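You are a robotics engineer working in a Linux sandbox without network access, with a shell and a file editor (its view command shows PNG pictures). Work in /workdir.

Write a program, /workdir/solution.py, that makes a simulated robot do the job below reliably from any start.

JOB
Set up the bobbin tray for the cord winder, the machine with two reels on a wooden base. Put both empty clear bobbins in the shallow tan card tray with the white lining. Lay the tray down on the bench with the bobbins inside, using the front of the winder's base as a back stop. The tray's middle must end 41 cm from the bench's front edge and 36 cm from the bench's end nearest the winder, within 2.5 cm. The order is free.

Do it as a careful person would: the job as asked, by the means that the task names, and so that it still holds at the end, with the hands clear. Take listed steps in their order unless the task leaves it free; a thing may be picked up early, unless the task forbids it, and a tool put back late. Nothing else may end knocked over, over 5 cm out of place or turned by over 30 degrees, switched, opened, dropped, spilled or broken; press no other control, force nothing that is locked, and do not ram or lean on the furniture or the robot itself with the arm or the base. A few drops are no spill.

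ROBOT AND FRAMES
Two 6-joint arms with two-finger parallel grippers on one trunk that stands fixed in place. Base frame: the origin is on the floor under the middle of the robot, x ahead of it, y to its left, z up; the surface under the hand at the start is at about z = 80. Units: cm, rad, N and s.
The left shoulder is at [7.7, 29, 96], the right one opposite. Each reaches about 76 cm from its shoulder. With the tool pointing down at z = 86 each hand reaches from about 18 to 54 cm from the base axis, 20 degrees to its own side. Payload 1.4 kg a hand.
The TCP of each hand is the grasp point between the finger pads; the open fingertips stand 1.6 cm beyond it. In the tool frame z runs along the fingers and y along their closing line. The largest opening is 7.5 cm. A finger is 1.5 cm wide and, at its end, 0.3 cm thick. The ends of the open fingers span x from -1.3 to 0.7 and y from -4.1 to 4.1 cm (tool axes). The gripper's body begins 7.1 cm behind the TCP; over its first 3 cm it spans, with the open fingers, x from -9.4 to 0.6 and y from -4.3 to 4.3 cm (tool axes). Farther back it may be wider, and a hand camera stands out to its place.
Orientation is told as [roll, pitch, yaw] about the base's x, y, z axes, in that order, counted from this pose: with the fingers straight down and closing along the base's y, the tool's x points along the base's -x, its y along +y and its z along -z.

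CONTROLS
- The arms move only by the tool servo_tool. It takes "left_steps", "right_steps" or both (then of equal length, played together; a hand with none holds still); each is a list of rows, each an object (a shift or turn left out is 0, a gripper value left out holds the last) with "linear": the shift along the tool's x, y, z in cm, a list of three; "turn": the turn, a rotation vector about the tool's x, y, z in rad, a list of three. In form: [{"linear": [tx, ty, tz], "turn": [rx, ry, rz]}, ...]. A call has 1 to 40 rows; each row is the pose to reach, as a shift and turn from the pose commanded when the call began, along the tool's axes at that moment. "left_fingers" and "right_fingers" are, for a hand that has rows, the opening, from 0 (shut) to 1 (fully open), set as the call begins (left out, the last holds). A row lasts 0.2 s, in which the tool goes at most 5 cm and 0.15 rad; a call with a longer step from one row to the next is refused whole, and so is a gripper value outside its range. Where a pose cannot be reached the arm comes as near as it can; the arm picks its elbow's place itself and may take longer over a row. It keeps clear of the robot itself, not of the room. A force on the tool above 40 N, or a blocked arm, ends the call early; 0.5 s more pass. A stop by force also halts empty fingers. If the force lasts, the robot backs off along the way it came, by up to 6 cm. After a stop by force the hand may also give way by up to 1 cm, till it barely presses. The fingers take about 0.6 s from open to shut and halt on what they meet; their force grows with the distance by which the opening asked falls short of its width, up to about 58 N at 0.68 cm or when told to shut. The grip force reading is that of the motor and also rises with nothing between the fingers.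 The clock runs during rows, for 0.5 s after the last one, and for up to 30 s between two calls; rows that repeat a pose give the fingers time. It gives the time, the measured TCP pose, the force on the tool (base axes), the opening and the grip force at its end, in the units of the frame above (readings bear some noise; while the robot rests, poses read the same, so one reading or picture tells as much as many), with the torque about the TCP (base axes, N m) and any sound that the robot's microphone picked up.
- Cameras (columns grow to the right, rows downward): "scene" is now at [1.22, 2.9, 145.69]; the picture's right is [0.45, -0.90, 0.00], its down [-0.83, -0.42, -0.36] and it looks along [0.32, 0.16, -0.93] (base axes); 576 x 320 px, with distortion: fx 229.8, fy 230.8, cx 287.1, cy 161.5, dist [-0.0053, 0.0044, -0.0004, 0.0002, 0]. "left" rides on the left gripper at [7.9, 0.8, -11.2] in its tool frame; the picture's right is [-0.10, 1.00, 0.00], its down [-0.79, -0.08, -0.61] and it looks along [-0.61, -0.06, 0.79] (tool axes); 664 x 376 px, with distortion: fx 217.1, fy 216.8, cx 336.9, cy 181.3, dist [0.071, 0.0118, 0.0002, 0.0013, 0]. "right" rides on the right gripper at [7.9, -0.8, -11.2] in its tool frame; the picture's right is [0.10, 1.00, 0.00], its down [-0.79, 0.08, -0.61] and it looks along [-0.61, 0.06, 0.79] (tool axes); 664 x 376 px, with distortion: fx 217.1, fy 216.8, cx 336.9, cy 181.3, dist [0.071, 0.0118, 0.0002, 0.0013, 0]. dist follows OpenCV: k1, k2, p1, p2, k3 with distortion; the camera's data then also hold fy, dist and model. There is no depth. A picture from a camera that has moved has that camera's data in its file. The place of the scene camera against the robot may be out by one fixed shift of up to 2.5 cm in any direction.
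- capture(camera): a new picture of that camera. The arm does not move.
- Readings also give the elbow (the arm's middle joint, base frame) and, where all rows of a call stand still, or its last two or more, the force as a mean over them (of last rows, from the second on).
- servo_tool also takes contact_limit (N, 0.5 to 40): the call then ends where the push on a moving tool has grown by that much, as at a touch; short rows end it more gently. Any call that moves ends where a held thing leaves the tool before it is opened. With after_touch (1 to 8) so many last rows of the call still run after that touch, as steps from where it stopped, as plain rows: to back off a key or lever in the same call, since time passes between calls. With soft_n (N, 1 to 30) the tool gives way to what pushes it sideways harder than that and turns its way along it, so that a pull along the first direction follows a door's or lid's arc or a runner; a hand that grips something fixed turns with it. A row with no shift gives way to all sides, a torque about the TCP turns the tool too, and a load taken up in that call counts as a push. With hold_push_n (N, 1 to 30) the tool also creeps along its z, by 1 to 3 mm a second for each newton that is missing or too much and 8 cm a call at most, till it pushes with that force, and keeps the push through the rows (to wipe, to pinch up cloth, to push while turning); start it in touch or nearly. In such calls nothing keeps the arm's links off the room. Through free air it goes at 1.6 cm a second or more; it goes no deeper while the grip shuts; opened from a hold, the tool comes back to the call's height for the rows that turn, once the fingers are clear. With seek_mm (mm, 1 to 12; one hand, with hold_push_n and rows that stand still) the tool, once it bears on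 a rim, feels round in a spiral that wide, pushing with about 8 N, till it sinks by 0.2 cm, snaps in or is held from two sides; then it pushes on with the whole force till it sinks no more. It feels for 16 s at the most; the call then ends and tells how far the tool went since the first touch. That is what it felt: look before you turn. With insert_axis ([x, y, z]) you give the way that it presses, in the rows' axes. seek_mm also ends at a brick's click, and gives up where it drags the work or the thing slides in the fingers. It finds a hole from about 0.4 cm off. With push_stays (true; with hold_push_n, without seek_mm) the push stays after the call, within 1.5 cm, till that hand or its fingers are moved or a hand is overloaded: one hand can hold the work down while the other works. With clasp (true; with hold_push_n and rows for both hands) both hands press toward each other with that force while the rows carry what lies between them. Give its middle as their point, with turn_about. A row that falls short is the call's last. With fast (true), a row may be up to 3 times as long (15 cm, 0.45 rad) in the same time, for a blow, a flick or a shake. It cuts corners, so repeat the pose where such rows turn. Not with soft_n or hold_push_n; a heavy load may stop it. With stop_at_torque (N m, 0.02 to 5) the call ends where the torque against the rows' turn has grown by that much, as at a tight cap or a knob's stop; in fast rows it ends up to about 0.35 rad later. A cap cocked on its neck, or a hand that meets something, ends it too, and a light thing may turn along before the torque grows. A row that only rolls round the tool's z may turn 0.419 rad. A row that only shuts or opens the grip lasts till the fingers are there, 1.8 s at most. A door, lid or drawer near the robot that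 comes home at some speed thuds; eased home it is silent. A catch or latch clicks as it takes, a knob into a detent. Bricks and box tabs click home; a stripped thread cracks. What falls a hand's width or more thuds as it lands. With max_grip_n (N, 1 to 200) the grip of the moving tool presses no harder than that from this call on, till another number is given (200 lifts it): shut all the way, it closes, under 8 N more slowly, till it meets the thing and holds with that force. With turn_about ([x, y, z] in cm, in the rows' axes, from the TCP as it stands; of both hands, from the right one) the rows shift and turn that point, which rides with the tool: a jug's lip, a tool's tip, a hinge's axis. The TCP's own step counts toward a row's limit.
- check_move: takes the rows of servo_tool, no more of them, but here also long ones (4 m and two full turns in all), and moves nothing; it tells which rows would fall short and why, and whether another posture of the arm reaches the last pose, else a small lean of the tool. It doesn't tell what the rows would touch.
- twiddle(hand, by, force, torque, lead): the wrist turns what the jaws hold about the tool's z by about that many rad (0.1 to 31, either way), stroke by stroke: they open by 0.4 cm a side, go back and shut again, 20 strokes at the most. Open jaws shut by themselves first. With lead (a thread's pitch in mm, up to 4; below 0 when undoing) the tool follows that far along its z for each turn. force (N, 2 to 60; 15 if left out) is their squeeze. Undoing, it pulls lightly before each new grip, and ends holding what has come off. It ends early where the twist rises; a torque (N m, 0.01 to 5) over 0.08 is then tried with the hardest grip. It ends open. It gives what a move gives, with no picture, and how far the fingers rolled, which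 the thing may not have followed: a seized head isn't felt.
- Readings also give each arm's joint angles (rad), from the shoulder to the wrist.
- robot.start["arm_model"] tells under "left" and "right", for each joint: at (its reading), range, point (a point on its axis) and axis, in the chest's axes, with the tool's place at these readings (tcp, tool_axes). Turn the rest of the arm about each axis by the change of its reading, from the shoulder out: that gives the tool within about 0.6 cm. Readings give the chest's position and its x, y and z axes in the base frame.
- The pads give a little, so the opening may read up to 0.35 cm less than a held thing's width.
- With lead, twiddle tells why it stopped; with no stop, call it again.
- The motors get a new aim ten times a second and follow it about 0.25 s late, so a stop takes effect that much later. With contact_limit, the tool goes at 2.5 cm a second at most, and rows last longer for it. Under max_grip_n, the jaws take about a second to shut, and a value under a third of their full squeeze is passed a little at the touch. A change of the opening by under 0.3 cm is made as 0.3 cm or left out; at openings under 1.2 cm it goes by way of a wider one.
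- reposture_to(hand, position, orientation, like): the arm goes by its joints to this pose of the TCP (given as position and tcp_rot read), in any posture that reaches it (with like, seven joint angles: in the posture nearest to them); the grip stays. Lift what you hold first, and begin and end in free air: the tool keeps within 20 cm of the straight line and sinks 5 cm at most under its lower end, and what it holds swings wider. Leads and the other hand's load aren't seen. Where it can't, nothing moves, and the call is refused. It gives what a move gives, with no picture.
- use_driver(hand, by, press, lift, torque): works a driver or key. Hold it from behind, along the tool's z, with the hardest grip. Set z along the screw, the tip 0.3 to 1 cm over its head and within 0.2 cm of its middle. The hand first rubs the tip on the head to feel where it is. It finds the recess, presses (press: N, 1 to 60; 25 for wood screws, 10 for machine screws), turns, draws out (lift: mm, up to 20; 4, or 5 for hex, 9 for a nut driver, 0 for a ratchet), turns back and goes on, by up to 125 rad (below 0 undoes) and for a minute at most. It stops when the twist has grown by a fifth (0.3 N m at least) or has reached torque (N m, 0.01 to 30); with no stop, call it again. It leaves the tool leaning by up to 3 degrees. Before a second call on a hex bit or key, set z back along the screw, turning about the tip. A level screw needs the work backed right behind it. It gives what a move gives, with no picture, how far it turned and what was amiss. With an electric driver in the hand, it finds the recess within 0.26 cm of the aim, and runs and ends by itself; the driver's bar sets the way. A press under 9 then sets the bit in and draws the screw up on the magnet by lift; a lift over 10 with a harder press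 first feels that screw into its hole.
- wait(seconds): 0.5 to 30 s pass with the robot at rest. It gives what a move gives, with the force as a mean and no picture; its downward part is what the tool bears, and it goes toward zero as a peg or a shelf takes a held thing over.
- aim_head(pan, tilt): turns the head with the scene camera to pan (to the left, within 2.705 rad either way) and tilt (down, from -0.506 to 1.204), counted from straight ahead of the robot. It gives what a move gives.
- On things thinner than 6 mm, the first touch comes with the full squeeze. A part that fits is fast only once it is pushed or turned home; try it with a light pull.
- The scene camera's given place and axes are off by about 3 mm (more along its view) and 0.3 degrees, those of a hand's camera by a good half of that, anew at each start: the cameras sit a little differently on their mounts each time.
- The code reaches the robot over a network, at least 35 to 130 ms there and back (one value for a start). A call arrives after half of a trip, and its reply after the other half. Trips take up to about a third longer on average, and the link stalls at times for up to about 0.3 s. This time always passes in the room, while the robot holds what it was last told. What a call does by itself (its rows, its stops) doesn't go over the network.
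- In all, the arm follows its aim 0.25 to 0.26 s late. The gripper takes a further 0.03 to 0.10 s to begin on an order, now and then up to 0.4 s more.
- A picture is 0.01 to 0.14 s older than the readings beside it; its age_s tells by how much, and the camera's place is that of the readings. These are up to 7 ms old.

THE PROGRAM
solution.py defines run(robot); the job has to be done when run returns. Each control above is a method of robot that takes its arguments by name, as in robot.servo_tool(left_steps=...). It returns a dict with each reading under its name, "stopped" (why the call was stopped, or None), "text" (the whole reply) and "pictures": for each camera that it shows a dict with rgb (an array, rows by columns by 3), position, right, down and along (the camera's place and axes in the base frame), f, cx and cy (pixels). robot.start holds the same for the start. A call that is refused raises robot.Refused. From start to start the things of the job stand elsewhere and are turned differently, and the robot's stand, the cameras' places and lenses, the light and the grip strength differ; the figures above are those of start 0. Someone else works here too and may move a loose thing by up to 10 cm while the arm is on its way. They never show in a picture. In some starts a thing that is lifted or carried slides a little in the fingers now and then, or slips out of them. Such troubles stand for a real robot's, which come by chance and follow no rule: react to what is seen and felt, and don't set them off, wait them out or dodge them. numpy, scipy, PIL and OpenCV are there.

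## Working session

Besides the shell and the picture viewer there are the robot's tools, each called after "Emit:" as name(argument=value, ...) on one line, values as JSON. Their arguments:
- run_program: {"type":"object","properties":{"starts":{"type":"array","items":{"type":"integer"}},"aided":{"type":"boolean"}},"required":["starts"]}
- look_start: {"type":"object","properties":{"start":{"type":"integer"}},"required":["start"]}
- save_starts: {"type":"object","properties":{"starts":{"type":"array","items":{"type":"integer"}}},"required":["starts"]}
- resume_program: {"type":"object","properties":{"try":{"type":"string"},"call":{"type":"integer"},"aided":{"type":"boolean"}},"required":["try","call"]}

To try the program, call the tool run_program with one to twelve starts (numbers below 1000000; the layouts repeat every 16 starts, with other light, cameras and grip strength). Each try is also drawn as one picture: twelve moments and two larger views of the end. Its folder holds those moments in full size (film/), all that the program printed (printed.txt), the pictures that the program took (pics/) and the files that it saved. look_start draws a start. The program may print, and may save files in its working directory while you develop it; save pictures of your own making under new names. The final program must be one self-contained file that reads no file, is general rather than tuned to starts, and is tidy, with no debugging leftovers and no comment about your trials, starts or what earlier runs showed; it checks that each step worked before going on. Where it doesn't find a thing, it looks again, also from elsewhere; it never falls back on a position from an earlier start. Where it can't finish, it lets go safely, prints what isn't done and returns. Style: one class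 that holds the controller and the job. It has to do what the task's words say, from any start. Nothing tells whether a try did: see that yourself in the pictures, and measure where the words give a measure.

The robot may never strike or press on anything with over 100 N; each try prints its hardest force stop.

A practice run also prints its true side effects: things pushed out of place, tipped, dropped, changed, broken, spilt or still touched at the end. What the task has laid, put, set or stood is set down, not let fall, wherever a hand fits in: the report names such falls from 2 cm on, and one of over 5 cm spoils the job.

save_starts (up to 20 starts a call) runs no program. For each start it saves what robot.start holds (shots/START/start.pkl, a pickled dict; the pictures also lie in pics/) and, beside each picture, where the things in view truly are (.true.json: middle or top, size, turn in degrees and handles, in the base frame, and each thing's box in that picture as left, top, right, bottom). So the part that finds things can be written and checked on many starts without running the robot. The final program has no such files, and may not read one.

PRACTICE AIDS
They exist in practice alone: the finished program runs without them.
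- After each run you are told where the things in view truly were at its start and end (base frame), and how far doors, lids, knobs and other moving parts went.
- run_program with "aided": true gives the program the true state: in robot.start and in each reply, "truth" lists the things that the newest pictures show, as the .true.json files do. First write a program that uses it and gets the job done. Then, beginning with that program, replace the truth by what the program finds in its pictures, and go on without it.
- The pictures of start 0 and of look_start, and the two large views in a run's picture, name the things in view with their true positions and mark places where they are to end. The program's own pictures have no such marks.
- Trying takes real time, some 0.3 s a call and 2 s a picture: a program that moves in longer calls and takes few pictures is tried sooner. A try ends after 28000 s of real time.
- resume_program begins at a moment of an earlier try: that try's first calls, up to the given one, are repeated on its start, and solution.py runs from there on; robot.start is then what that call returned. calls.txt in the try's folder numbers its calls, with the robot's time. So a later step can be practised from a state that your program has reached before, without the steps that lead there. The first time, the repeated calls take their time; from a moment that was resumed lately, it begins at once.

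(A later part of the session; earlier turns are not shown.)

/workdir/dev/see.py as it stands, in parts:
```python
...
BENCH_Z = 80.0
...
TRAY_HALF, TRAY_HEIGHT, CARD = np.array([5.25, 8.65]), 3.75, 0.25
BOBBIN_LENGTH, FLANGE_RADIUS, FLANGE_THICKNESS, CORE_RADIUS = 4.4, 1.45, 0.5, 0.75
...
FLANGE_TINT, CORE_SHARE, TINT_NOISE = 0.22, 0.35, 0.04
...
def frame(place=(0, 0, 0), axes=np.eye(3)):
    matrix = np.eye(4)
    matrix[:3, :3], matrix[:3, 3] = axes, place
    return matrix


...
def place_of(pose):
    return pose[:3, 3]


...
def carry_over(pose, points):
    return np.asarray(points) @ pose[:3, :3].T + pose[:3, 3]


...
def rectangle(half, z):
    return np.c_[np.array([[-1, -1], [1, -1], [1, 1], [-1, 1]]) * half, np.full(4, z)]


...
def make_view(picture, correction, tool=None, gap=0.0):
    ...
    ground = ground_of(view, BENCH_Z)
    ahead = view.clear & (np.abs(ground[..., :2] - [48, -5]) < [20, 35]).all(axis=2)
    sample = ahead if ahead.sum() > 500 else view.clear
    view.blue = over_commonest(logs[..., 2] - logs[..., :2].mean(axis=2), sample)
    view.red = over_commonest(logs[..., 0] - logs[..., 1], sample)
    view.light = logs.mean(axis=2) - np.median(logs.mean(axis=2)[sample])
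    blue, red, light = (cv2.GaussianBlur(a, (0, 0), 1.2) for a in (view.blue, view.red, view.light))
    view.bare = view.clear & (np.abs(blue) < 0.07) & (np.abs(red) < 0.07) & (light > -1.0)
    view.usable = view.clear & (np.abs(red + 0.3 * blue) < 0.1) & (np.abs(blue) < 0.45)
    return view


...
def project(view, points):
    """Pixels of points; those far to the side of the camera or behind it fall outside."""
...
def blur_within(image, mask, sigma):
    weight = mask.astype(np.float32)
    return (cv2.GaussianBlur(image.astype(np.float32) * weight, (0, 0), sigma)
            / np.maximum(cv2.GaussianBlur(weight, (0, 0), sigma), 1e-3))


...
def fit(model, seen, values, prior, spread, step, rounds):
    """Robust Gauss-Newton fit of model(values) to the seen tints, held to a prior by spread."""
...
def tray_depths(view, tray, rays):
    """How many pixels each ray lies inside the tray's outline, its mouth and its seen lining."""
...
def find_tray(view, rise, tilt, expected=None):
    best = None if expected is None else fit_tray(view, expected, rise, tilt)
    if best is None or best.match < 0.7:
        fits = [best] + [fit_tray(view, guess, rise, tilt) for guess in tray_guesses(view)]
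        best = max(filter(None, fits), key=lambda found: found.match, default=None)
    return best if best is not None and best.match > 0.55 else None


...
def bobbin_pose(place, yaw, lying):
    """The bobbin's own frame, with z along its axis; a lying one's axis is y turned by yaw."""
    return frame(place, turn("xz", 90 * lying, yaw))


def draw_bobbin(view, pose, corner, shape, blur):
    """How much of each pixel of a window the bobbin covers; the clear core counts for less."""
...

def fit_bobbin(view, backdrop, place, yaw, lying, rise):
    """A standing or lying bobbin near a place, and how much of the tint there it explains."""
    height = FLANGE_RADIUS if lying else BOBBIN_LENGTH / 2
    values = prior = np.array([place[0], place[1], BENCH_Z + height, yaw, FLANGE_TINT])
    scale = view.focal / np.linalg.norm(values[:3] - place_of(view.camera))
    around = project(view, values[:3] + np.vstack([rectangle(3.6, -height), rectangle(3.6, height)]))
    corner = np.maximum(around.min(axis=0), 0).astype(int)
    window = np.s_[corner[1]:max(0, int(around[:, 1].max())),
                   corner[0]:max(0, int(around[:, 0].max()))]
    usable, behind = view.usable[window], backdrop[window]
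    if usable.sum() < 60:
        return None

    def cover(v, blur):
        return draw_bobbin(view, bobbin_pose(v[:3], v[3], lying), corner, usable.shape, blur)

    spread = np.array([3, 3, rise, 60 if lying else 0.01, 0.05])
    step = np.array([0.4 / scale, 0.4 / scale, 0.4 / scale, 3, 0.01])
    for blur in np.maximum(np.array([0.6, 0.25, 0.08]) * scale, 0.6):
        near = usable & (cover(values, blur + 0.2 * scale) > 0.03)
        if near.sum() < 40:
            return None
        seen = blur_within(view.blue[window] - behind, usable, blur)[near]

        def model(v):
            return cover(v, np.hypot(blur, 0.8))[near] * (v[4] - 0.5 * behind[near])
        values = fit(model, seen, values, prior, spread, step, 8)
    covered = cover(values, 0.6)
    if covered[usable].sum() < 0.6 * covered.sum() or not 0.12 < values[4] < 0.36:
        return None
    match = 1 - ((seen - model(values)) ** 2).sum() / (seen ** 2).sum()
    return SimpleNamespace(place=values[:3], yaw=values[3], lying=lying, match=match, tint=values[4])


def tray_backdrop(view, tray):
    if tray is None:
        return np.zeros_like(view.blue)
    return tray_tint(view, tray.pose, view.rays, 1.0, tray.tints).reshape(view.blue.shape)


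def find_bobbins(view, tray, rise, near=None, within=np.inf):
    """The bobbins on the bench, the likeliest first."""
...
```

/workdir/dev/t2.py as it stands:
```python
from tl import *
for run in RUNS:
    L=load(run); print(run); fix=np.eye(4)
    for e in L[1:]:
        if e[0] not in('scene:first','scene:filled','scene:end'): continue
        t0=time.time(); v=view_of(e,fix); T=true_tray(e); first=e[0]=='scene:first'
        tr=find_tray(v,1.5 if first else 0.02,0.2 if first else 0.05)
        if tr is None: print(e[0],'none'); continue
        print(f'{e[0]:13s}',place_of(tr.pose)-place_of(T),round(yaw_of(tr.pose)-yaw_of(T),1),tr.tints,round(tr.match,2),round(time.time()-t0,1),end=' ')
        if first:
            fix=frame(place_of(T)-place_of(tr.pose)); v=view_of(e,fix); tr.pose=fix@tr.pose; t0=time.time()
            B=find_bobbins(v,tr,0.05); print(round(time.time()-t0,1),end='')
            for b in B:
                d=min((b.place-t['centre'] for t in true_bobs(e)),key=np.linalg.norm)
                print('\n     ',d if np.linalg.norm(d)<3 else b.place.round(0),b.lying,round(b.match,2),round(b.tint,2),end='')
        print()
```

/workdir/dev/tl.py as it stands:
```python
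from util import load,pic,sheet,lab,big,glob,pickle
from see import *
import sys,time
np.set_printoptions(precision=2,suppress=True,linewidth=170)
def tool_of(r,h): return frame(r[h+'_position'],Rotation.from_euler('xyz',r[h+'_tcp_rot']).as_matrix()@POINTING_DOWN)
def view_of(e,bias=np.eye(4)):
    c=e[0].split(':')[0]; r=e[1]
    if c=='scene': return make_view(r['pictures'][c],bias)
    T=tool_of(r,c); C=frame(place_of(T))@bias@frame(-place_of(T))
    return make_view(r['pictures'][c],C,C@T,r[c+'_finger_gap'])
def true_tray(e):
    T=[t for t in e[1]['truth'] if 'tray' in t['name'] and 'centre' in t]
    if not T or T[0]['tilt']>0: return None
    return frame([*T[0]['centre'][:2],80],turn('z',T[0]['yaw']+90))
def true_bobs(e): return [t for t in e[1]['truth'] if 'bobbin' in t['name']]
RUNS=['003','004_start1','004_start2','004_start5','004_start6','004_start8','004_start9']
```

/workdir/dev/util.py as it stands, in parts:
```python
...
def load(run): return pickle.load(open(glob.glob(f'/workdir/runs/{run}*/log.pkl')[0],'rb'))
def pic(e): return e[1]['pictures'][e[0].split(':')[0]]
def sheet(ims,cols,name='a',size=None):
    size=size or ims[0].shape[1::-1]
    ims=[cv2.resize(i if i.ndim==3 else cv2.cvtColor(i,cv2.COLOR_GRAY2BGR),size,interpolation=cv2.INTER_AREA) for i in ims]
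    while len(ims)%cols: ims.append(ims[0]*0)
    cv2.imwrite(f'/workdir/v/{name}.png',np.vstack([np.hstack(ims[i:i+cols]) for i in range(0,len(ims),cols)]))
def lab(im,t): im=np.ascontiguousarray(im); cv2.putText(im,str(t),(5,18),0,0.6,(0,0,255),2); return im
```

View /workdir/v/a.png

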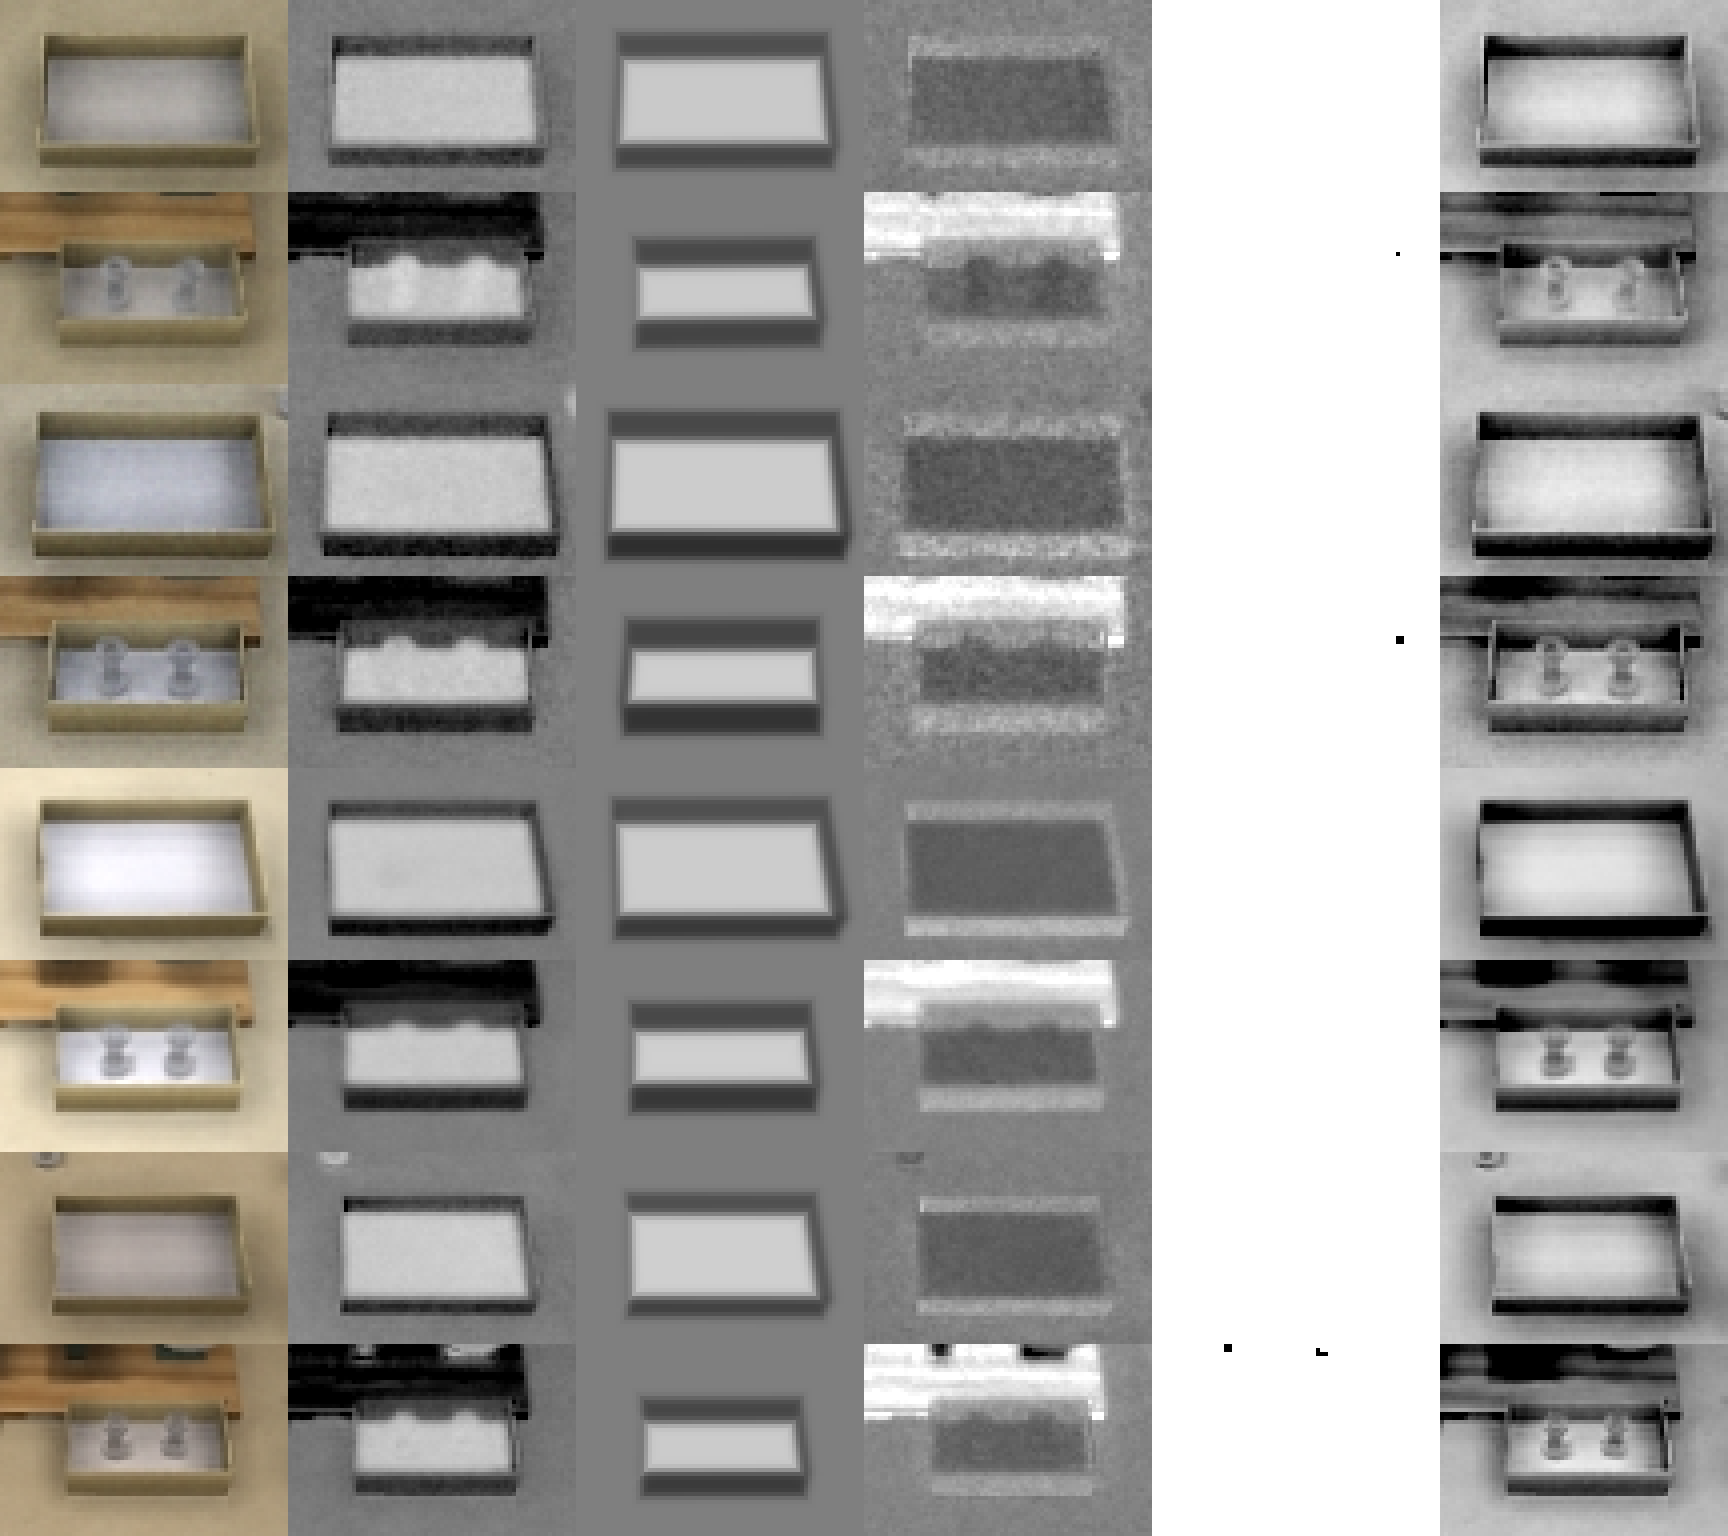

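```bash
cd /workdir/dev; python - <<'E'
s=open('see.py').read()
s=s.replace("""    view.usable = view.clear & (np.abs(red + 0.3 * blue) < 0.1) & (np.abs(blue) < 0.45)
""","""    view.wood = view.clear & (red - 0.3 * blue > 0.2) & (blue < -0.15)
    foreign = view.wood | (np.abs(red + 0.3 * blue) > 0.1) | (np.abs(blue) > 0.45) | (light < -1.2)
    view.usable = view.clear & (cv2.dilate(foreign.astype(np.uint8), np.ones((3, 3), np.uint8)) == 0)
""")
open('see.py','w').write(s)
E
cat > t4.py <<'E'
from tl import *
ims=[]
def g(a,lo,hi): return np.clip((a-lo)/(hi-lo)*255,0,255).astype(np.uint8)
def outline(im,v,T,col=(0,0,255)):
    for z in (0,TRAY_HEIGHT):
        P=carry_over(T,rectangle(TRAY_HALF,z)); P=np.vstack([np.linspace(P[i],P[(i+1)%4],20) for i in range(4)])
        cv2.polylines(im,[(project(v,P)*16).astype(np.int32)],True,col,1,cv2.LINE_AA,4)
for run in sys.argv[1:]:
    L=load(run); print(run); bias=np.eye(4); tray=None
    for e in L[1:]:
        if not e[0].startswith('left:tray') or e[0] in('left:trayover','left:traydown'): continue
        T=true_tray(e); v=view_of(e,bias); t0=time.time()
        tool=tool_of(e[1],'left')
        tr=find_tray(v,1.5,6 if tray is None else 3,T if T is not None else tray)
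        im=np.ascontiguousarray(pic(e)['rgb'][:,:,::-1]); im[~v.usable]=im[~v.usable]//2+np.array([60,0,0],np.uint8)
        if tr is not None:
            outline(im,v,tr.pose)
            C=frame(place_of(tool))@bias@frame(-place_of(tool))
            if T is not None:
                K=T@np.linalg.inv(tr.pose)@C
                b=frame(carry_over(K,place_of(tool))-place_of(tool),K[:3,:3])
                rv=np.degrees(Rotation.from_matrix(b[:3,:3]).as_rotvec())
                print(f'{e[0]:16s} shift',place_of(b),'rot',rv,'tool',tool[:3,:3].T@rv,round(tr.match,2),tr.tints,round(time.time()-t0,1))
                if tray is None: bias=b
                tray=T
            rel=np.linalg.inv(tr.pose)@C@tool
            if e[0] in('left:trayat','left:trayheld','left:traylifted'): print('       in tray frame',place_of(rel),'y axis',np.degrees(rel[:3,1])[[0,2]],round(tr.match,2))
        else: print(e[0],'none')
        ims.append(lab(im,e[0]))
sheet(ims[:12],3,'a')
E
python t4.py 003 004_start2 004_start5 004_start6 004_start8 004_start9; python t2.py | grep scene
```

```text
003
left:trayhigh    shift [ 1.58  0.91 -0.53] rot [ 1.44  2.75 -1.76] tool [0.01 2.75 2.28] 0.56 [ 0.22 -0.1  -0.07] 0.4
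left:trayhover   shift [ 0.37  0.76 -0.07] rot [2.65 1.72 0.26] tool [-2.2   1.72  1.5 ] 0.69 [ 0.21 -0.1  -0.14] 0.4
left:trayat none
left:trayheld none
left:traylifted none
004_start2
left:traylook    shift [ 0.67  0.71 -0.06] rot [ 1.92 -0.7  -0.03] tool [-1.84 -0.69  0.54] 0.67 [ 0.21 -0.16 -0.23] 0.4
left:trayhigh    shift [0.55 0.49 0.21] rot [ 2.54 -1.1   1.43] tool [-2.83 -1.1   0.7 ] 0.72 [ 0.22 -0.16 -0.23] 0.2
left:trayhover   shift [0.37 0.36 0.05] rot [ 2.41 -0.68  1.42] tool [-2.72 -0.68  0.65] 0.67 [ 0.22 -0.17 -0.23] 0.4
left:trayat none
       in tray frame [-2.31  8.23  2.82] y axis [-1.67  1.47] 0.59
left:traylifted none
004_start5
left:traylook    shift [ 0.73  0.72 -0.42] rot [-0.84  1.31 -0.23] tool [ 0.87  1.31 -0.01] 0.67 [ 0.2  -0.15 -0.22] 0.3
left:trayhigh    shift [ 0.54  0.48 -0.13] rot [0.33 1.   0.42] tool [-0.52  1.   -0.07] 0.71 [ 0.22 -0.14 -0.22] 0.1
left:trayhover   shift [ 0.41  0.32 -0.26] rot [0.14 0.72 0.37] tool [-0.36  0.72 -0.16] 0.64 [ 0.22 -0.15 -0.23] 0.4
left:trayat none
left:trayheld none
left:traylifted none
004_start6
left:traylook    shift [0.33 0.64 0.06] rot [0.23 2.09 2.52] tool [-0.88  2.08 -2.38] 0.67 [ 0.22 -0.1  -0.15] 0.3
left:trayhigh    shift [-0.07  0.69  0.02] rot [-0.15  1.66  2.16] tool [-1.37  1.68 -1.67] 0.69 [ 0.22 -0.1  -0.19] 0.3
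left:trayhover   shift [-0.29  0.69 -0.03] rot [-0.28  1.5   2.19] tool [-1.32  1.49 -1.77] 0.68 [ 0.23 -0.11 -0.18] 0.3
left:trayat none
       in tray frame [-2.87  8.91  2.71] y axis [-3.78  0.45] 0.57
left:traylifted none
004_start8
left:traylook    shift [ 0.37 -0.06  0.39] rot [-0.83 -0.92  1.24] tool [ 0.49 -0.93 -1.41] 0.74 [ 0.21 -0.13 -0.19] 0.1
left:trayhigh    shift [-0.14 -0.25  0.96] rot [-1.13 -0.82  1.85] tool [-0.45 -0.82 -2.12] 0.74 [ 0.22 -0.13 -0.21] 0.1
left:trayhover   shift [-0.06 -0.16  0.79] rot [-1.08 -1.14  1.85] tool [-0.52 -1.14 -2.08] 0.75 [ 0.23 -0.13 -0.2 ] 0.1
left:trayat      shift [-0.87 -0.23  1.06] rot [-0.27 -1.88  3.12] tool [-1.97 -1.91 -2.41] 0.55 [ 0.22 -0.12 -0.18] 0.2
       in tray frame [-2.95  8.19  3.98] y axis [-3.24 -0.82] 0.55
       in tray frame [-3.11  8.55  3.85] y axis [-3.99  1.17] 0.59
       in tray frame [-4.01  8.46  4.44] y axis [-5.29  2.99] 0.57
004_start9
left:traylook    shift [-0.31 -0.59  0.63] rot [-2.89 -1.14 -1.1 ] tool [ 3.08 -1.14  0.31] 0.69 [ 0.21 -0.16 -0.24] 0.3
left:trayhigh    shift [-1.08 -1.01  1.15] rot [-1.5  -0.97 -0.35] tool [ 1.32 -0.97 -0.78] 0.71 [ 0.22 -0.16 -0.25] 0.1
left:trayhover   shift [-0.84 -0.85  1.  ] rot [-1.53 -1.64 -0.76] tool [ 1.63 -1.64 -0.51] 0.66 [ 0.22 -0.16 -0.24] 0.4
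left:trayat none
       in tray frame [-3.99  8.44  4.03] y axis [-4.94  1.05] 0.56
left:traylifted none
scene:first   [ 1.87 -0.05  1.26] 0.2 [ 0.2  -0.14 -0.16] 0.76 0.2 2.7
scene:filled  [0. 0. 0.] 0.2 [ 0.2  -0.14 -0.16] 0.75 0.1 
scene:end     [-0.06 -0.03  0.  ] 0.8 [ 0.21 -0.15 -0.16] 0.68 0.2 
scene:first   [-1.23  0.39  1.05] -0.1 [ 0.22 -0.14 -0.17] 0.72 0.2 2.0
scene:filled  [-0.   -0.01  0.  ] -0.1 [ 0.22 -0.13 -0.17] 0.74 0.2 
scene:end     [-0.05 -0.07  0.  ] -0.1 [ 0.22 -0.14 -0.18] 0.73 0.2 
scene:first   [ 1.   -0.95  0.54] -0.0 [ 0.21 -0.15 -0.22] 0.77 0.2 3.0
scene:filled  [-0.01 -0.01 -0.  ] -0.1 [ 0.21 -0.15 -0.23] 0.76 0.2 
scene:end     [ 0.08 -0.01  0.  ] 0.3 [ 0.22 -0.16 -0.21] 0.72 0.2 
scene:first   [ 1.98  0.65 -0.14] 0.1 [ 0.21 -0.13 -0.2 ] 0.72 0.2 1.9
scene:filled  [ 0.   -0.01  0.  ] 0.0 [ 0.21 -0.13 -0.2 ] 0.72 0.2 
scene:end     [0.26 0.09 0.  ] 0.2 [ 0.22 -0.15 -0.2 ] 0.71 0.2 
scene:first   [ 1.1  -0.18  1.21] -0.0 [ 0.22 -0.13 -0.18] 0.77 0.2 1.4
scene:filled  [-0.01  0.01  0.  ] 0.0 [ 0.22 -0.14 -0.18] 0.76 0.2 
scene:end     [-0.11  0.04  0.  ] 0.1 [ 0.21 -0.15 -0.19] 0.72 0.2 
scene:first   [ 1.11 -1.4   0.09] 0.3 [ 0.23 -0.15 -0.17] 0.7 0.2 3.3
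scene:filled  [-0.    0.01  0.  ] 0.3 [ 0.23 -0.15 -0.17] 0.7 0.2 
scene:end     [0.02 0.06 0.  ] 0.9 [ 0.22 -0.16 -0.21] 0.72 0.2 
scene:first   [-1.55 -0.75  0.45] -0.3 [ 0.21 -0.14 -0.21] 0.77 0.2 2.5
scene:filled  [ 0.01 -0.03  0.  ] -0.5 [ 0.21 -0.14 -0.2 ] 0.75 0.1 
scene:end     [ 0.11 -0.03  0.  ] 0.0 [ 0.21 -0.16 -0.21] 0.76 0.1 
```

View /workdir/v/a.png

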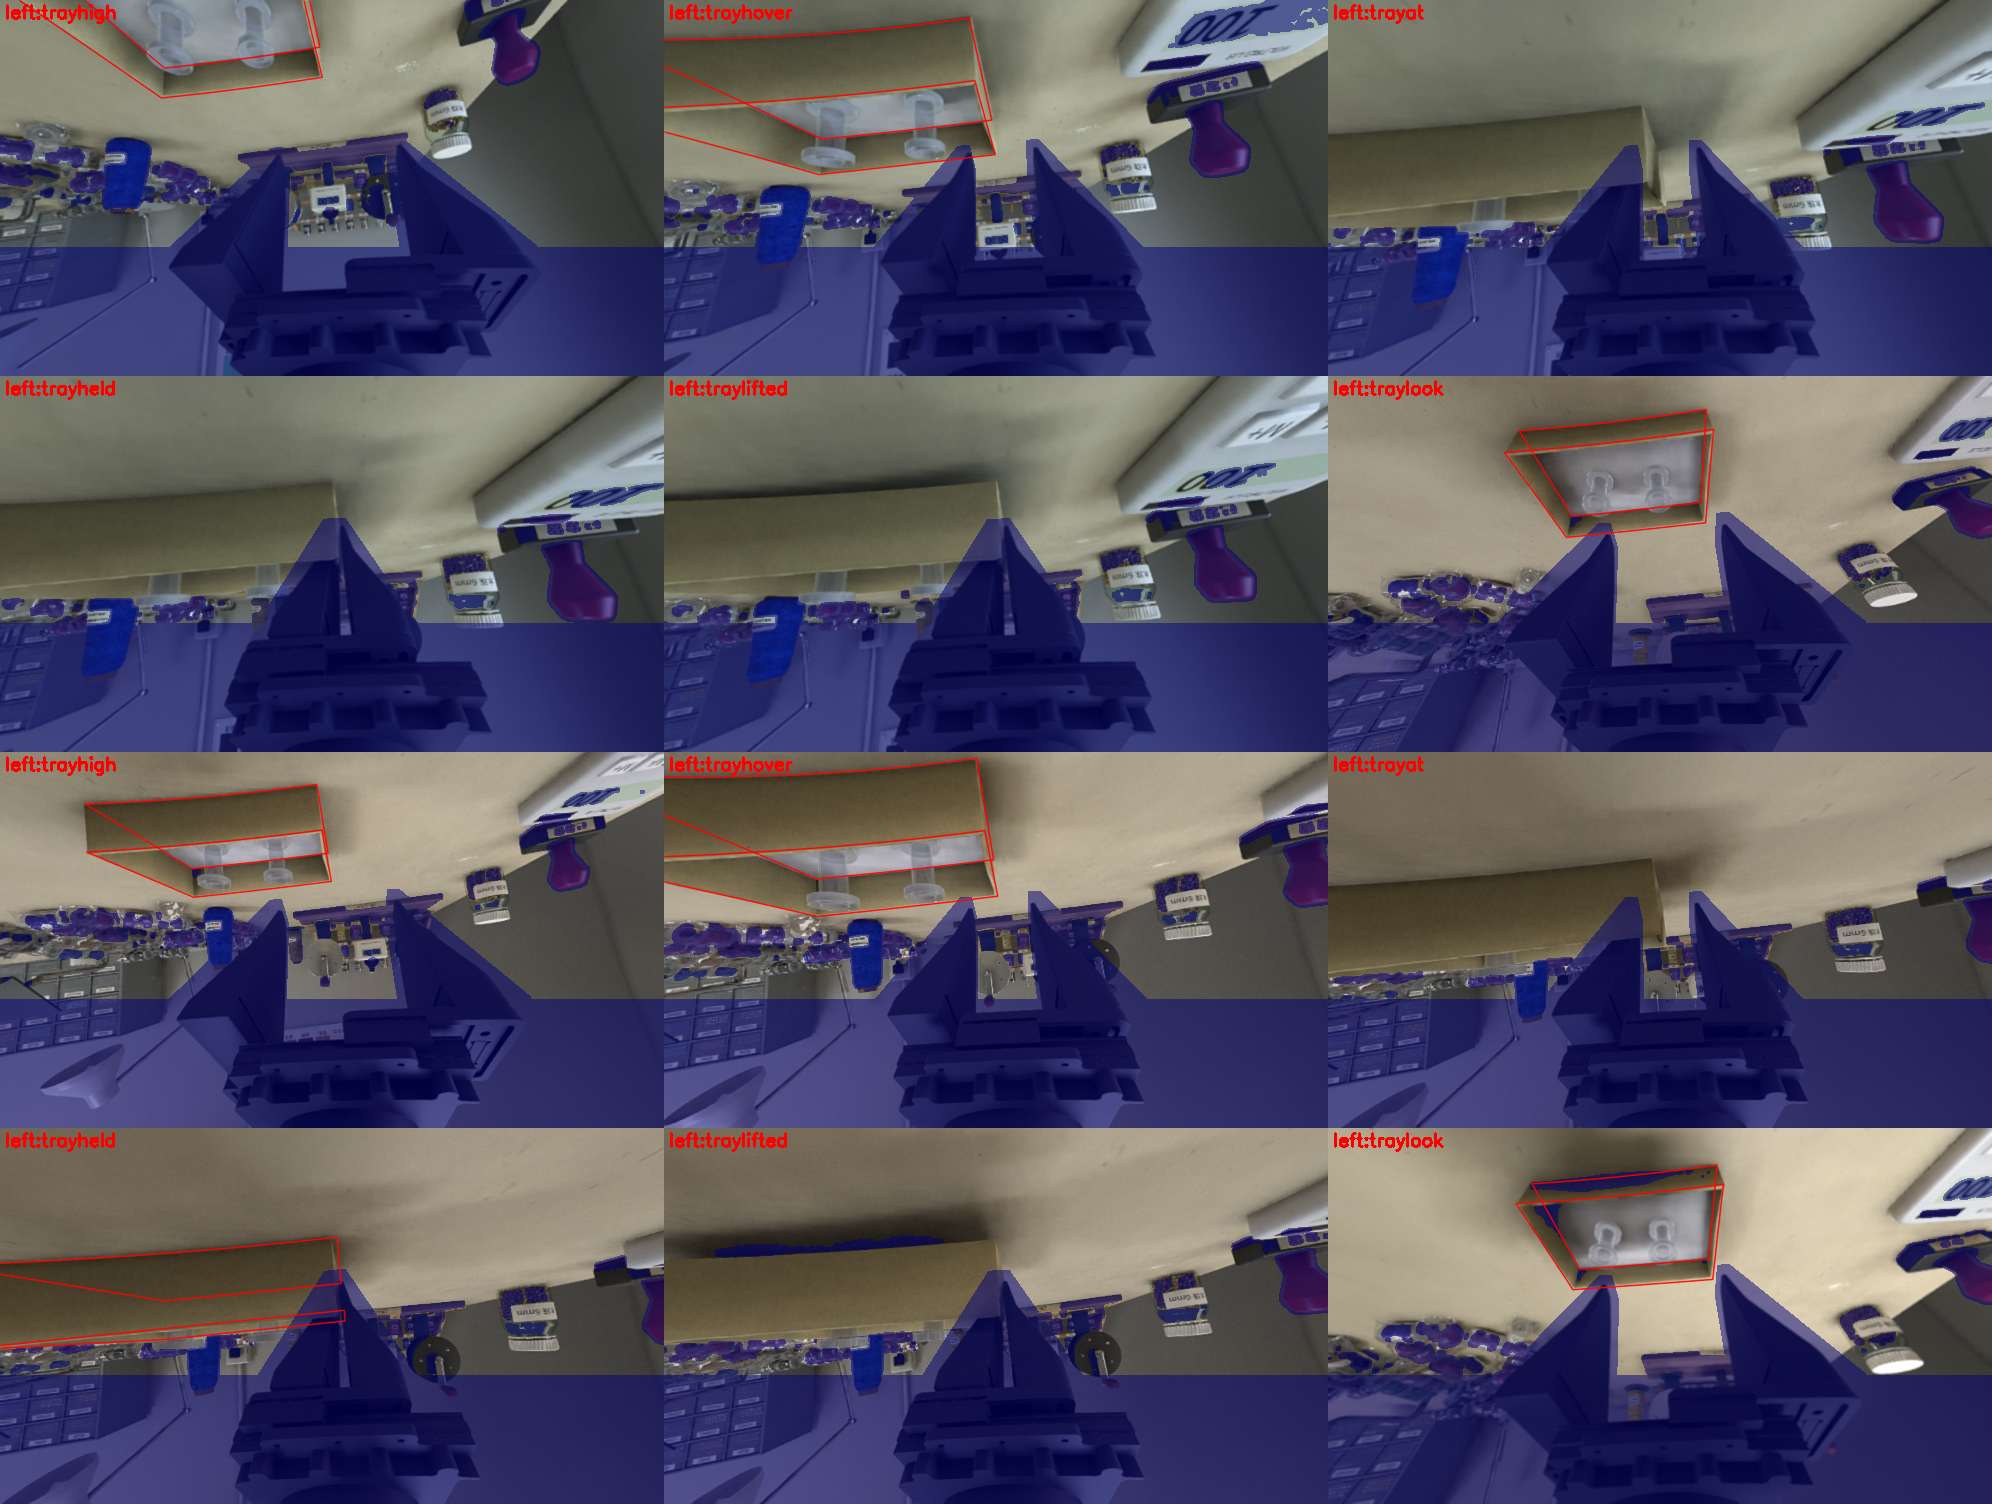

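```bash
cd /workdir/dev; cat > t5.py <<'E'
from tl import *
ims=[]
for run in sys.argv[1:]:
    L=load(run); print(run); bias={}
    for e in L[1:]:
        h,tag=(e[0].split(':')+[''])[:2]
        if h=='scene' or tag not in('left','over') or h in bias: continue
        T=true_tray(e); v=view_of(e); tr=find_tray(v,1.5,6,T); tool=tool_of(e[1],h)
        if tr is None or T is None: continue
        K=T@np.linalg.inv(tr.pose); bias[h]=frame(carry_over(K,place_of(tool))-place_of(tool),K[:3,:3])
    for e in L[1:]:
        h,tag=(e[0].split(':')+[''])[:2]
        if h not in bias or tag not in('high','hover','at'): continue
        v=view_of(e,bias[h]); T=true_tray(e); t0=time.time()
        tool=tool_of(e[1],h)
        tb=min(true_bobs(e),key=lambda t:np.linalg.norm(np.array(t['centre'])[:2]-place_of(tool)[:2]))
        tr=None if T is None else SimpleNamespace(pose=T,tints=np.array([.22,-.15,-.2]))
        B=find_bobbins(v,tr,0.3,np.array(tb['centre']),12)
        print(f'{e[0]:12s}',round(time.time()-t0,1),*[f"{b.place-tb['centre']} {'L' if b.lying else 'S'} {b.match:.2f} {b.tint:.2f} |" for b in B[:3]])
        u=project(v,np.array(tb['centre'])).astype(int); u=np.clip(u,60,[600,310]); w=np.s_[u[1]-60:u[1]+60,u[0]-60:u[0]+60]
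        ims.append(np.ascontiguousarray(pic(e)['rgb'][w][:,:,::-1]))
        ims.append((np.clip((v.blue[w]+.1)/.45*255,0,255)*v.usable[w]).astype(np.uint8))
sheet(ims[:48],12,'a')
E
python t5.py 003 004_start2 004_start5 004_start6 004_start8 004_start9
```

```text
003
left:high    0.4 [ 0.24  0.52 -0.02] S 0.98 0.23 | [-7.51 -7.83 -0.96] L 0.51 0.23 |
left:hover   0.5 [ 0.4   0.44 -0.15] S 0.97 0.24 |
left:at      0.7 [ 0.48  0.52 -0.19] S 0.96 0.25 |
right:high   0.7 [ 0.69 -0.16 -0.65] S 0.98 0.21 |
right:hover  0.4 [ 0.55 -0.05 -0.35] S 0.98 0.22 |
right:at     0.1 [ 0.58  0.07 -0.31] S 0.96 0.24 |
004_start2
left:high    0.6 [ 1.2  -0.08 -0.82] S 0.91 0.18 | [ 2.06 12.25 -0.49] L 0.77 0.24 |
left:hover   1.2 [ 1.2   0.19 -0.89] S 0.90 0.17 | [-6.2   5.9  -0.71] L 0.90 0.20 | [ 1.58 12.47 -0.44] L 0.51 0.23 |
left:at      1.8 [ 1.22  0.33 -0.7 ] S 0.89 0.18 | [-5.56  6.75 -0.05] L 0.81 0.21 |
right:high   0.1 [-0.09 -0.27 -0.2 ] S 0.97 0.17 |
right:hover  0.1 [ 0.32  0.03 -0.2 ] S 0.96 0.17 |
right:at     0.4 [ 0.56  0.12 -0.11] S 0.91 0.17 |
004_start5
left:high    0.9 [ 0.29 -0.04 -0.65] S 0.90 0.19 | [ 0.89  9.11 -0.43] L 0.73 0.24 |
left:hover   1.2 [-5.96  3.72  0.3 ] S 0.87 0.20 | [ 0.51  0.17 -0.76] S 0.87 0.18 | [0.96 9.43 0.04] L 0.73 0.24 |
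left:at      1.9 [ 0.84  0.16 -0.95] S 0.85 0.18 | [-6.85  6.18  1.  ] S 0.81 0.20 | [ 1.39  9.62 -0.69] L 0.62 0.23 |
right:high   0.1 [ 0.04 -0.26 -0.24] S 0.95 0.16 |
right:hover  0.1 [ 0.38 -0.06 -0.35] S 0.94 0.17 |
right:at     0.1 [ 0.58  0.02 -0.15] S 0.92 0.17 |
004_start6
left:high    0.1 [-0.03  0.22 -0.09] S 0.97 0.23 |
left:hover   0.5 [ 0.08  0.16 -0.08] S 0.97 0.23 |
left:at      0.7 [ 0.11  0.08 -0.13] S 0.96 0.24 |
right:high   0.5 [-0.06  0.03 -0.11] S 0.98 0.20 | [ 5.66 -8.08 -0.39] L 0.77 0.18 |
right:hover  0.3 [ 0.19  0.14 -0.18] S 0.98 0.22 | [ 5.34 -7.6   0.2 ] L 0.85 0.18 |
right:at     0.3 [ 0.29  0.21 -0.1 ] S 0.97 0.23 | [ 5.85 -0.38 -0.94] L 0.66 0.18 |
004_start8
left:high    0.4 [ 0.18 -0.48 -0.49] S 0.96 0.20 | [-1.53  6.64 -0.73] L 0.78 0.22 |
left:hover   0.8 [ 0.35 -0.23 -0.52] S 0.94 0.20 | [-3.41  9.17  0.04] L 0.89 0.25 | [-1.29  7.15 -0.47] L 0.76 0.24 |
left:at      2.3 [ 0.5  -0.07 -0.48] S 0.93 0.21 | [-8.2   2.15  0.19] S 0.83 0.22 | [-1.18  7.24 -0.27] L 0.68 0.25 |
right:high   0.1 [ 0.08  0.1  -0.35] S 0.98 0.20 |
right:hover  0.1 [ 0.22  0.   -0.14] S 0.98 0.20 |
right:at     0.1 [ 0.46  0.12 -0.2 ] S 0.97 0.21 |
004_start9
left:high    0.3 [-0.3  -0.75 -0.54] S 0.89 0.18 |
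left:hover   0.7 [-2.06  9.73 -0.9 ] L 0.95 0.23 | [-0.05 -0.46 -0.68] S 0.91 0.17 |
left:high    0.6 [-0.25 -0.81 -0.68] S 0.89 0.18 |
left:hover   0.8 [-3.71  7.39 -0.55] L 0.87 0.24 | [ 0.05 -0.51 -0.66] S 0.87 0.18 |
left:at      1.0 [ 0.24 -0.39 -0.62] S 0.83 0.17 | [-3.74  9.12 -0.96] L 0.79 0.24 |
right:high   0.1 [-0.08  0.01 -0.38] S 0.97 0.17 |
right:hover  0.1 [ 0.27  0.26 -0.26] S 0.95 0.17 |
right:at     0.4 [ 0.65  0.51 -0.26] S 0.92 0.18 |
```

View /workdir/v/a.png

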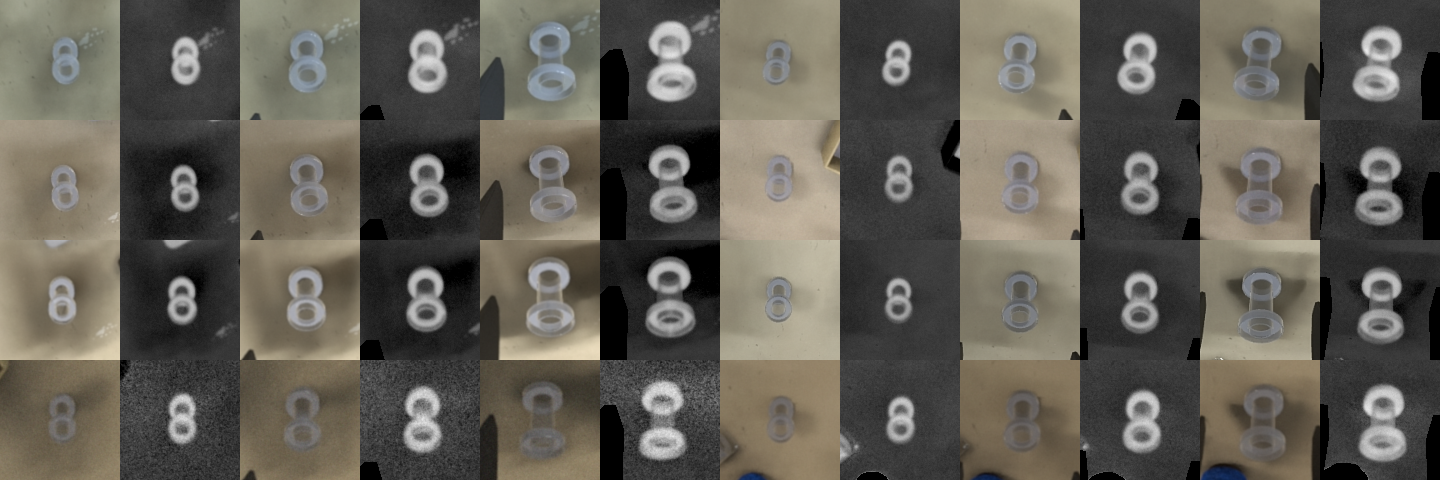

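```bash
cd /workdir/dev; python - <<'E'
s=open('see.py').read()
a=s.index('def fit_bobbin'); b=s.index('def tray_backdrop')
s=s[:a]+'''def fit_bobbin(view, backdrop, place, yaw, lying, rise):
    """A standing or lying bobbin near a place, and how much of the tint there it explains."""
    height = FLANGE_RADIUS if lying else BOBBIN_LENGTH / 2
    values = prior = np.array([place[0], place[1], BENCH_Z + height, yaw, FLANGE_TINT, 0.0])
    scale = view.focal / np.linalg.norm(values[:3] - place_of(view.camera))
    around = project(view, values[:3] + np.vstack([rectangle(4, -height), rectangle(4, height)]))
    corner = np.maximum(around.min(axis=0), 0).astype(int)
    window = np.s_[corner[1]:max(0, int(around[:, 1].max())),
                   corner[0]:max(0, int(around[:, 0].max()))]
    usable, behind = view.usable[window], backdrop[window]
    if usable.sum() < 60:
        return None

    def cover(v, blur):
        return draw_bobbin(view, bobbin_pose(v[:3], v[3], lying), corner, usable.shape, blur)

    spread = np.array([3, 3, rise, 60 if lying else 0.01, 0.05, 0.03])
    step = np.array([0.4 / scale, 0.4 / scale, 0.4 / scale, 3, 0.01, 0.01])
    for blur in np.maximum(np.array([0.6, 0.25, 0.05]) * scale, 0.5):
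        near = usable & (cover(values, max(blur + 0.2 * scale, 0.6 * scale)) > 0.02)
        if near.sum() < 40:
            return None
        seen = blur_within(view.blue[window] - behind, usable, blur)[near]

        def model(v):
            return v[5] + cover(v, np.hypot(blur, 0.8))[near] * (v[4] - 0.5 * behind[near])
        values = fit(model, seen, values, prior, spread, step, 8)
    covered = cover(values, 0.6)
    body, light = covered > 0.3, view.light[window]
    if (covered[usable].sum() < max(0.6 * covered.sum(), 0.9 * covered[view.clear[window]].sum(), 5)
            or not 0.12 < values[4] < 0.36 or abs(values[5]) > 0.08):
        return None
    match = 1 - ((seen - model(values)) ** 2).mean() / seen.var()
    return SimpleNamespace(place=values[:3], yaw=values[3], lying=lying, match=match, tint=values[4],
                           off=values[5], light=np.median(light[body]) - np.median(light[near & ~body]))


'''+s[b:]
open('see.py','w').write(s)
s=open('t5.py').read().replace("{b.tint:.2f} |","{b.tint:.2f} {b.light:.2f}|"); open('t5.py','w').write(s)
s=open('t2.py').read().replace("round(b.tint,2),end","round(b.tint,2),round(b.off,2),round(b.light,2),end").replace("print('\\n     ',","print(' |',").replace("for b in B:","for b in B[:5]:").replace(",'scene:filled','scene:end')",",)"); open('t2.py','w').write(s)
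E
python t5.py 003 004_start2 004_start5 004_start6 004_start8 004_start9 | grep -v high; python t2.py | grep scene | cut -c60-
cat > t6.py <<'E'
from tl import *
ims=[]
def g(a,lo,hi): return np.clip((a-lo)/(hi-lo)*255,0,255).astype(np.uint8)
for run in RUNS[1:]:
    L=load(run)
    for e in L[1:]:
        if e[0]!='left:traylook': continue
        v=view_of(e); T=true_tray(e); tr=find_tray(v,1.5,6,T)
        u=project(v,place_of(tr.pose)+[0,0,2]).astype(int); w=np.s_[max(0,u[1]-65):u[1]+65,u[0]-115:u[0]+115]
        bd=tray_backdrop(v,tr); dep=tray_depths(v,tr.pose,v.rays); lin=(dep[2]>3)&v.clear
        d=blur_within(v.light,lin,1.0)-blur_within(v.light,lin,2.5)
        for im in (pic(e)['rgb'][w][:,:,::-1],g(cv2.GaussianBlur(v.blue-bd,(0,0),1)[w],-.1,.1),g((d*lin)[w],-.04,.04),g((blur_within(np.abs(d),lin,3)*lin)[w],0,.02)):
            ims.append(np.ascontiguousarray(im))
sheet(ims,4,'a',(299,169))
E
python t6.py
```

```text
003
left:hover   0.6 [ 0.41  0.44 -0.16] S 0.93 0.23 0.17|
left:at      1.2 [ 0.45  0.53 -0.14] S 0.91 0.24 0.21|
right:hover  0.6 [ 0.57 -0.04 -0.38] S 0.96 0.22 0.03|
right:at     0.2 [ 0.51  0.05 -0.24] S 0.93 0.23 -0.01|
004_start2
left:hover   1.0 [ 0.96  0.26 -0.52] S 0.93 0.23 0.20|
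left:at      2.0 [ 0.97  0.39 -0.45] S 0.86 0.22 0.23|
right:hover  0.1 [ 0.25  0.01 -0.07] S 0.94 0.19 -0.05|
right:at     0.5 [0.42 0.07 0.04] S 0.90 0.20 -0.08|
004_start5
left:hover   1.4 [ 0.36  0.25 -0.51] S 0.90 0.23 0.35|
left:at      2.6 [ 0.57  0.3  -0.66] S 0.85 0.22 0.32|
right:hover  0.4 [ 0.24 -0.06 -0.13] S 0.92 0.19 -0.05|
right:at     0.5 [ 0.45  0.01 -0.04] S 0.90 0.19 -0.08|
004_start6
left:hover   0.6 [ 0.12  0.14 -0.14] S 0.93 0.22 0.08|
left:at      1.6 [ 0.17  0.02 -0.18] S 0.92 0.22 0.10|
right:hover  0.4 [ 0.2   0.14 -0.19] S 0.95 0.22 -0.03| [ 5.68 -7.69 -0.1 ] L 0.60 0.15 -0.01|
right:at     0.4 [ 0.33  0.21 -0.14] S 0.94 0.22 0.02|
004_start8
left:hover   1.3 [ 0.18 -0.15 -0.24] S 0.90 0.23 0.27|
left:at      3.5 [ 0.37 -0.02 -0.36] S 0.89 0.23 0.24|
right:hover  0.1 [ 0.21  0.   -0.12] S 0.95 0.21 0.07|
right:at     0.1 [ 0.35  0.07 -0.1 ] S 0.94 0.22 0.02|
004_start9
left:hover   0.9 [-0.18 -0.44 -0.5 ] S 0.83 0.18 -0.08|
left:hover   0.9 [-0.1  -0.45 -0.45] S 0.87 0.22 0.13|
left:at      1.2 [ 0.1  -0.36 -0.49] S 0.80 0.21 0.11|
right:hover  0.1 [ 0.18  0.22 -0.07] S 0.92 0.19 -0.05|
right:at     0.4 [ 0.39  0.4  -0.02] S 0.89 0.20 -0.11|
.76 0.2 3.3 | [ 0.21  0.15 -0.01] False 0.93 0.2 -0.0 -0.07 | [ 0.11  0.1  -0.  ] False 0.9 0.19 0.01 -0.09 | [ 56. -35.  81.] True 0.79 0.17 -0.0 -0.0
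0.72 0.2 2.7 | [ 0.04  0.1  -0.  ] False 0.95 0.15 0.0 -0.15 | [ 0.12 -0.01 -0.01] False 0.84 0.16 0.0 -0.14 | [ 56. -36.  81.] True 0.78 0.15 -0.0 -0.04
0.77 0.2 3.8 | [ 0.11 -0.12 -0.  ] False 0.93 0.14 0.0 -0.15 | [ 0.19 -0.09 -0.01] False 0.92 0.15 -0.0 -0.15 | [ 61. -26.  81.] True 0.69 0.14 -0.0 0.01
.72 0.2 2.1 | [ 0.2  -0.14  0.  ] False 0.93 0.13 0.0 -0.17 | [ 0.11  0.09 -0.01] False 0.92 0.13 0.01 -0.18 | [ 56. -36.  81.] True 0.64 0.13 -0.01 -0.05
0.77 0.2 1.8 | [0.08 0.12 0.  ] False 0.92 0.16 0.0 -0.18 | [ 0.24 -0.   -0.  ] False 0.91 0.16 0.0 -0.14 | [ 50. -35.  82.] False 0.75 0.17 -0.01 -0.04
.7 0.2 4.9 | [ 0.22 -0.02 -0.  ] False 0.93 0.16 0.01 -0.12 | [ 0.19  0.04 -0.  ] False 0.83 0.16 0.01 -0.14 | [ 50. -35.  82.] False 0.71 0.17 -0.01 -0.04
0.77 0.2 3.6 | [ 0.03 -0.08 -0.  ] False 0.97 0.15 0.0 -0.16 | [ 0.2  -0.03 -0.  ] False 0.95 0.15 0.0 -0.18 | [ 56. -31.  81.] True 0.64 0.13 0.0 -0.05
```

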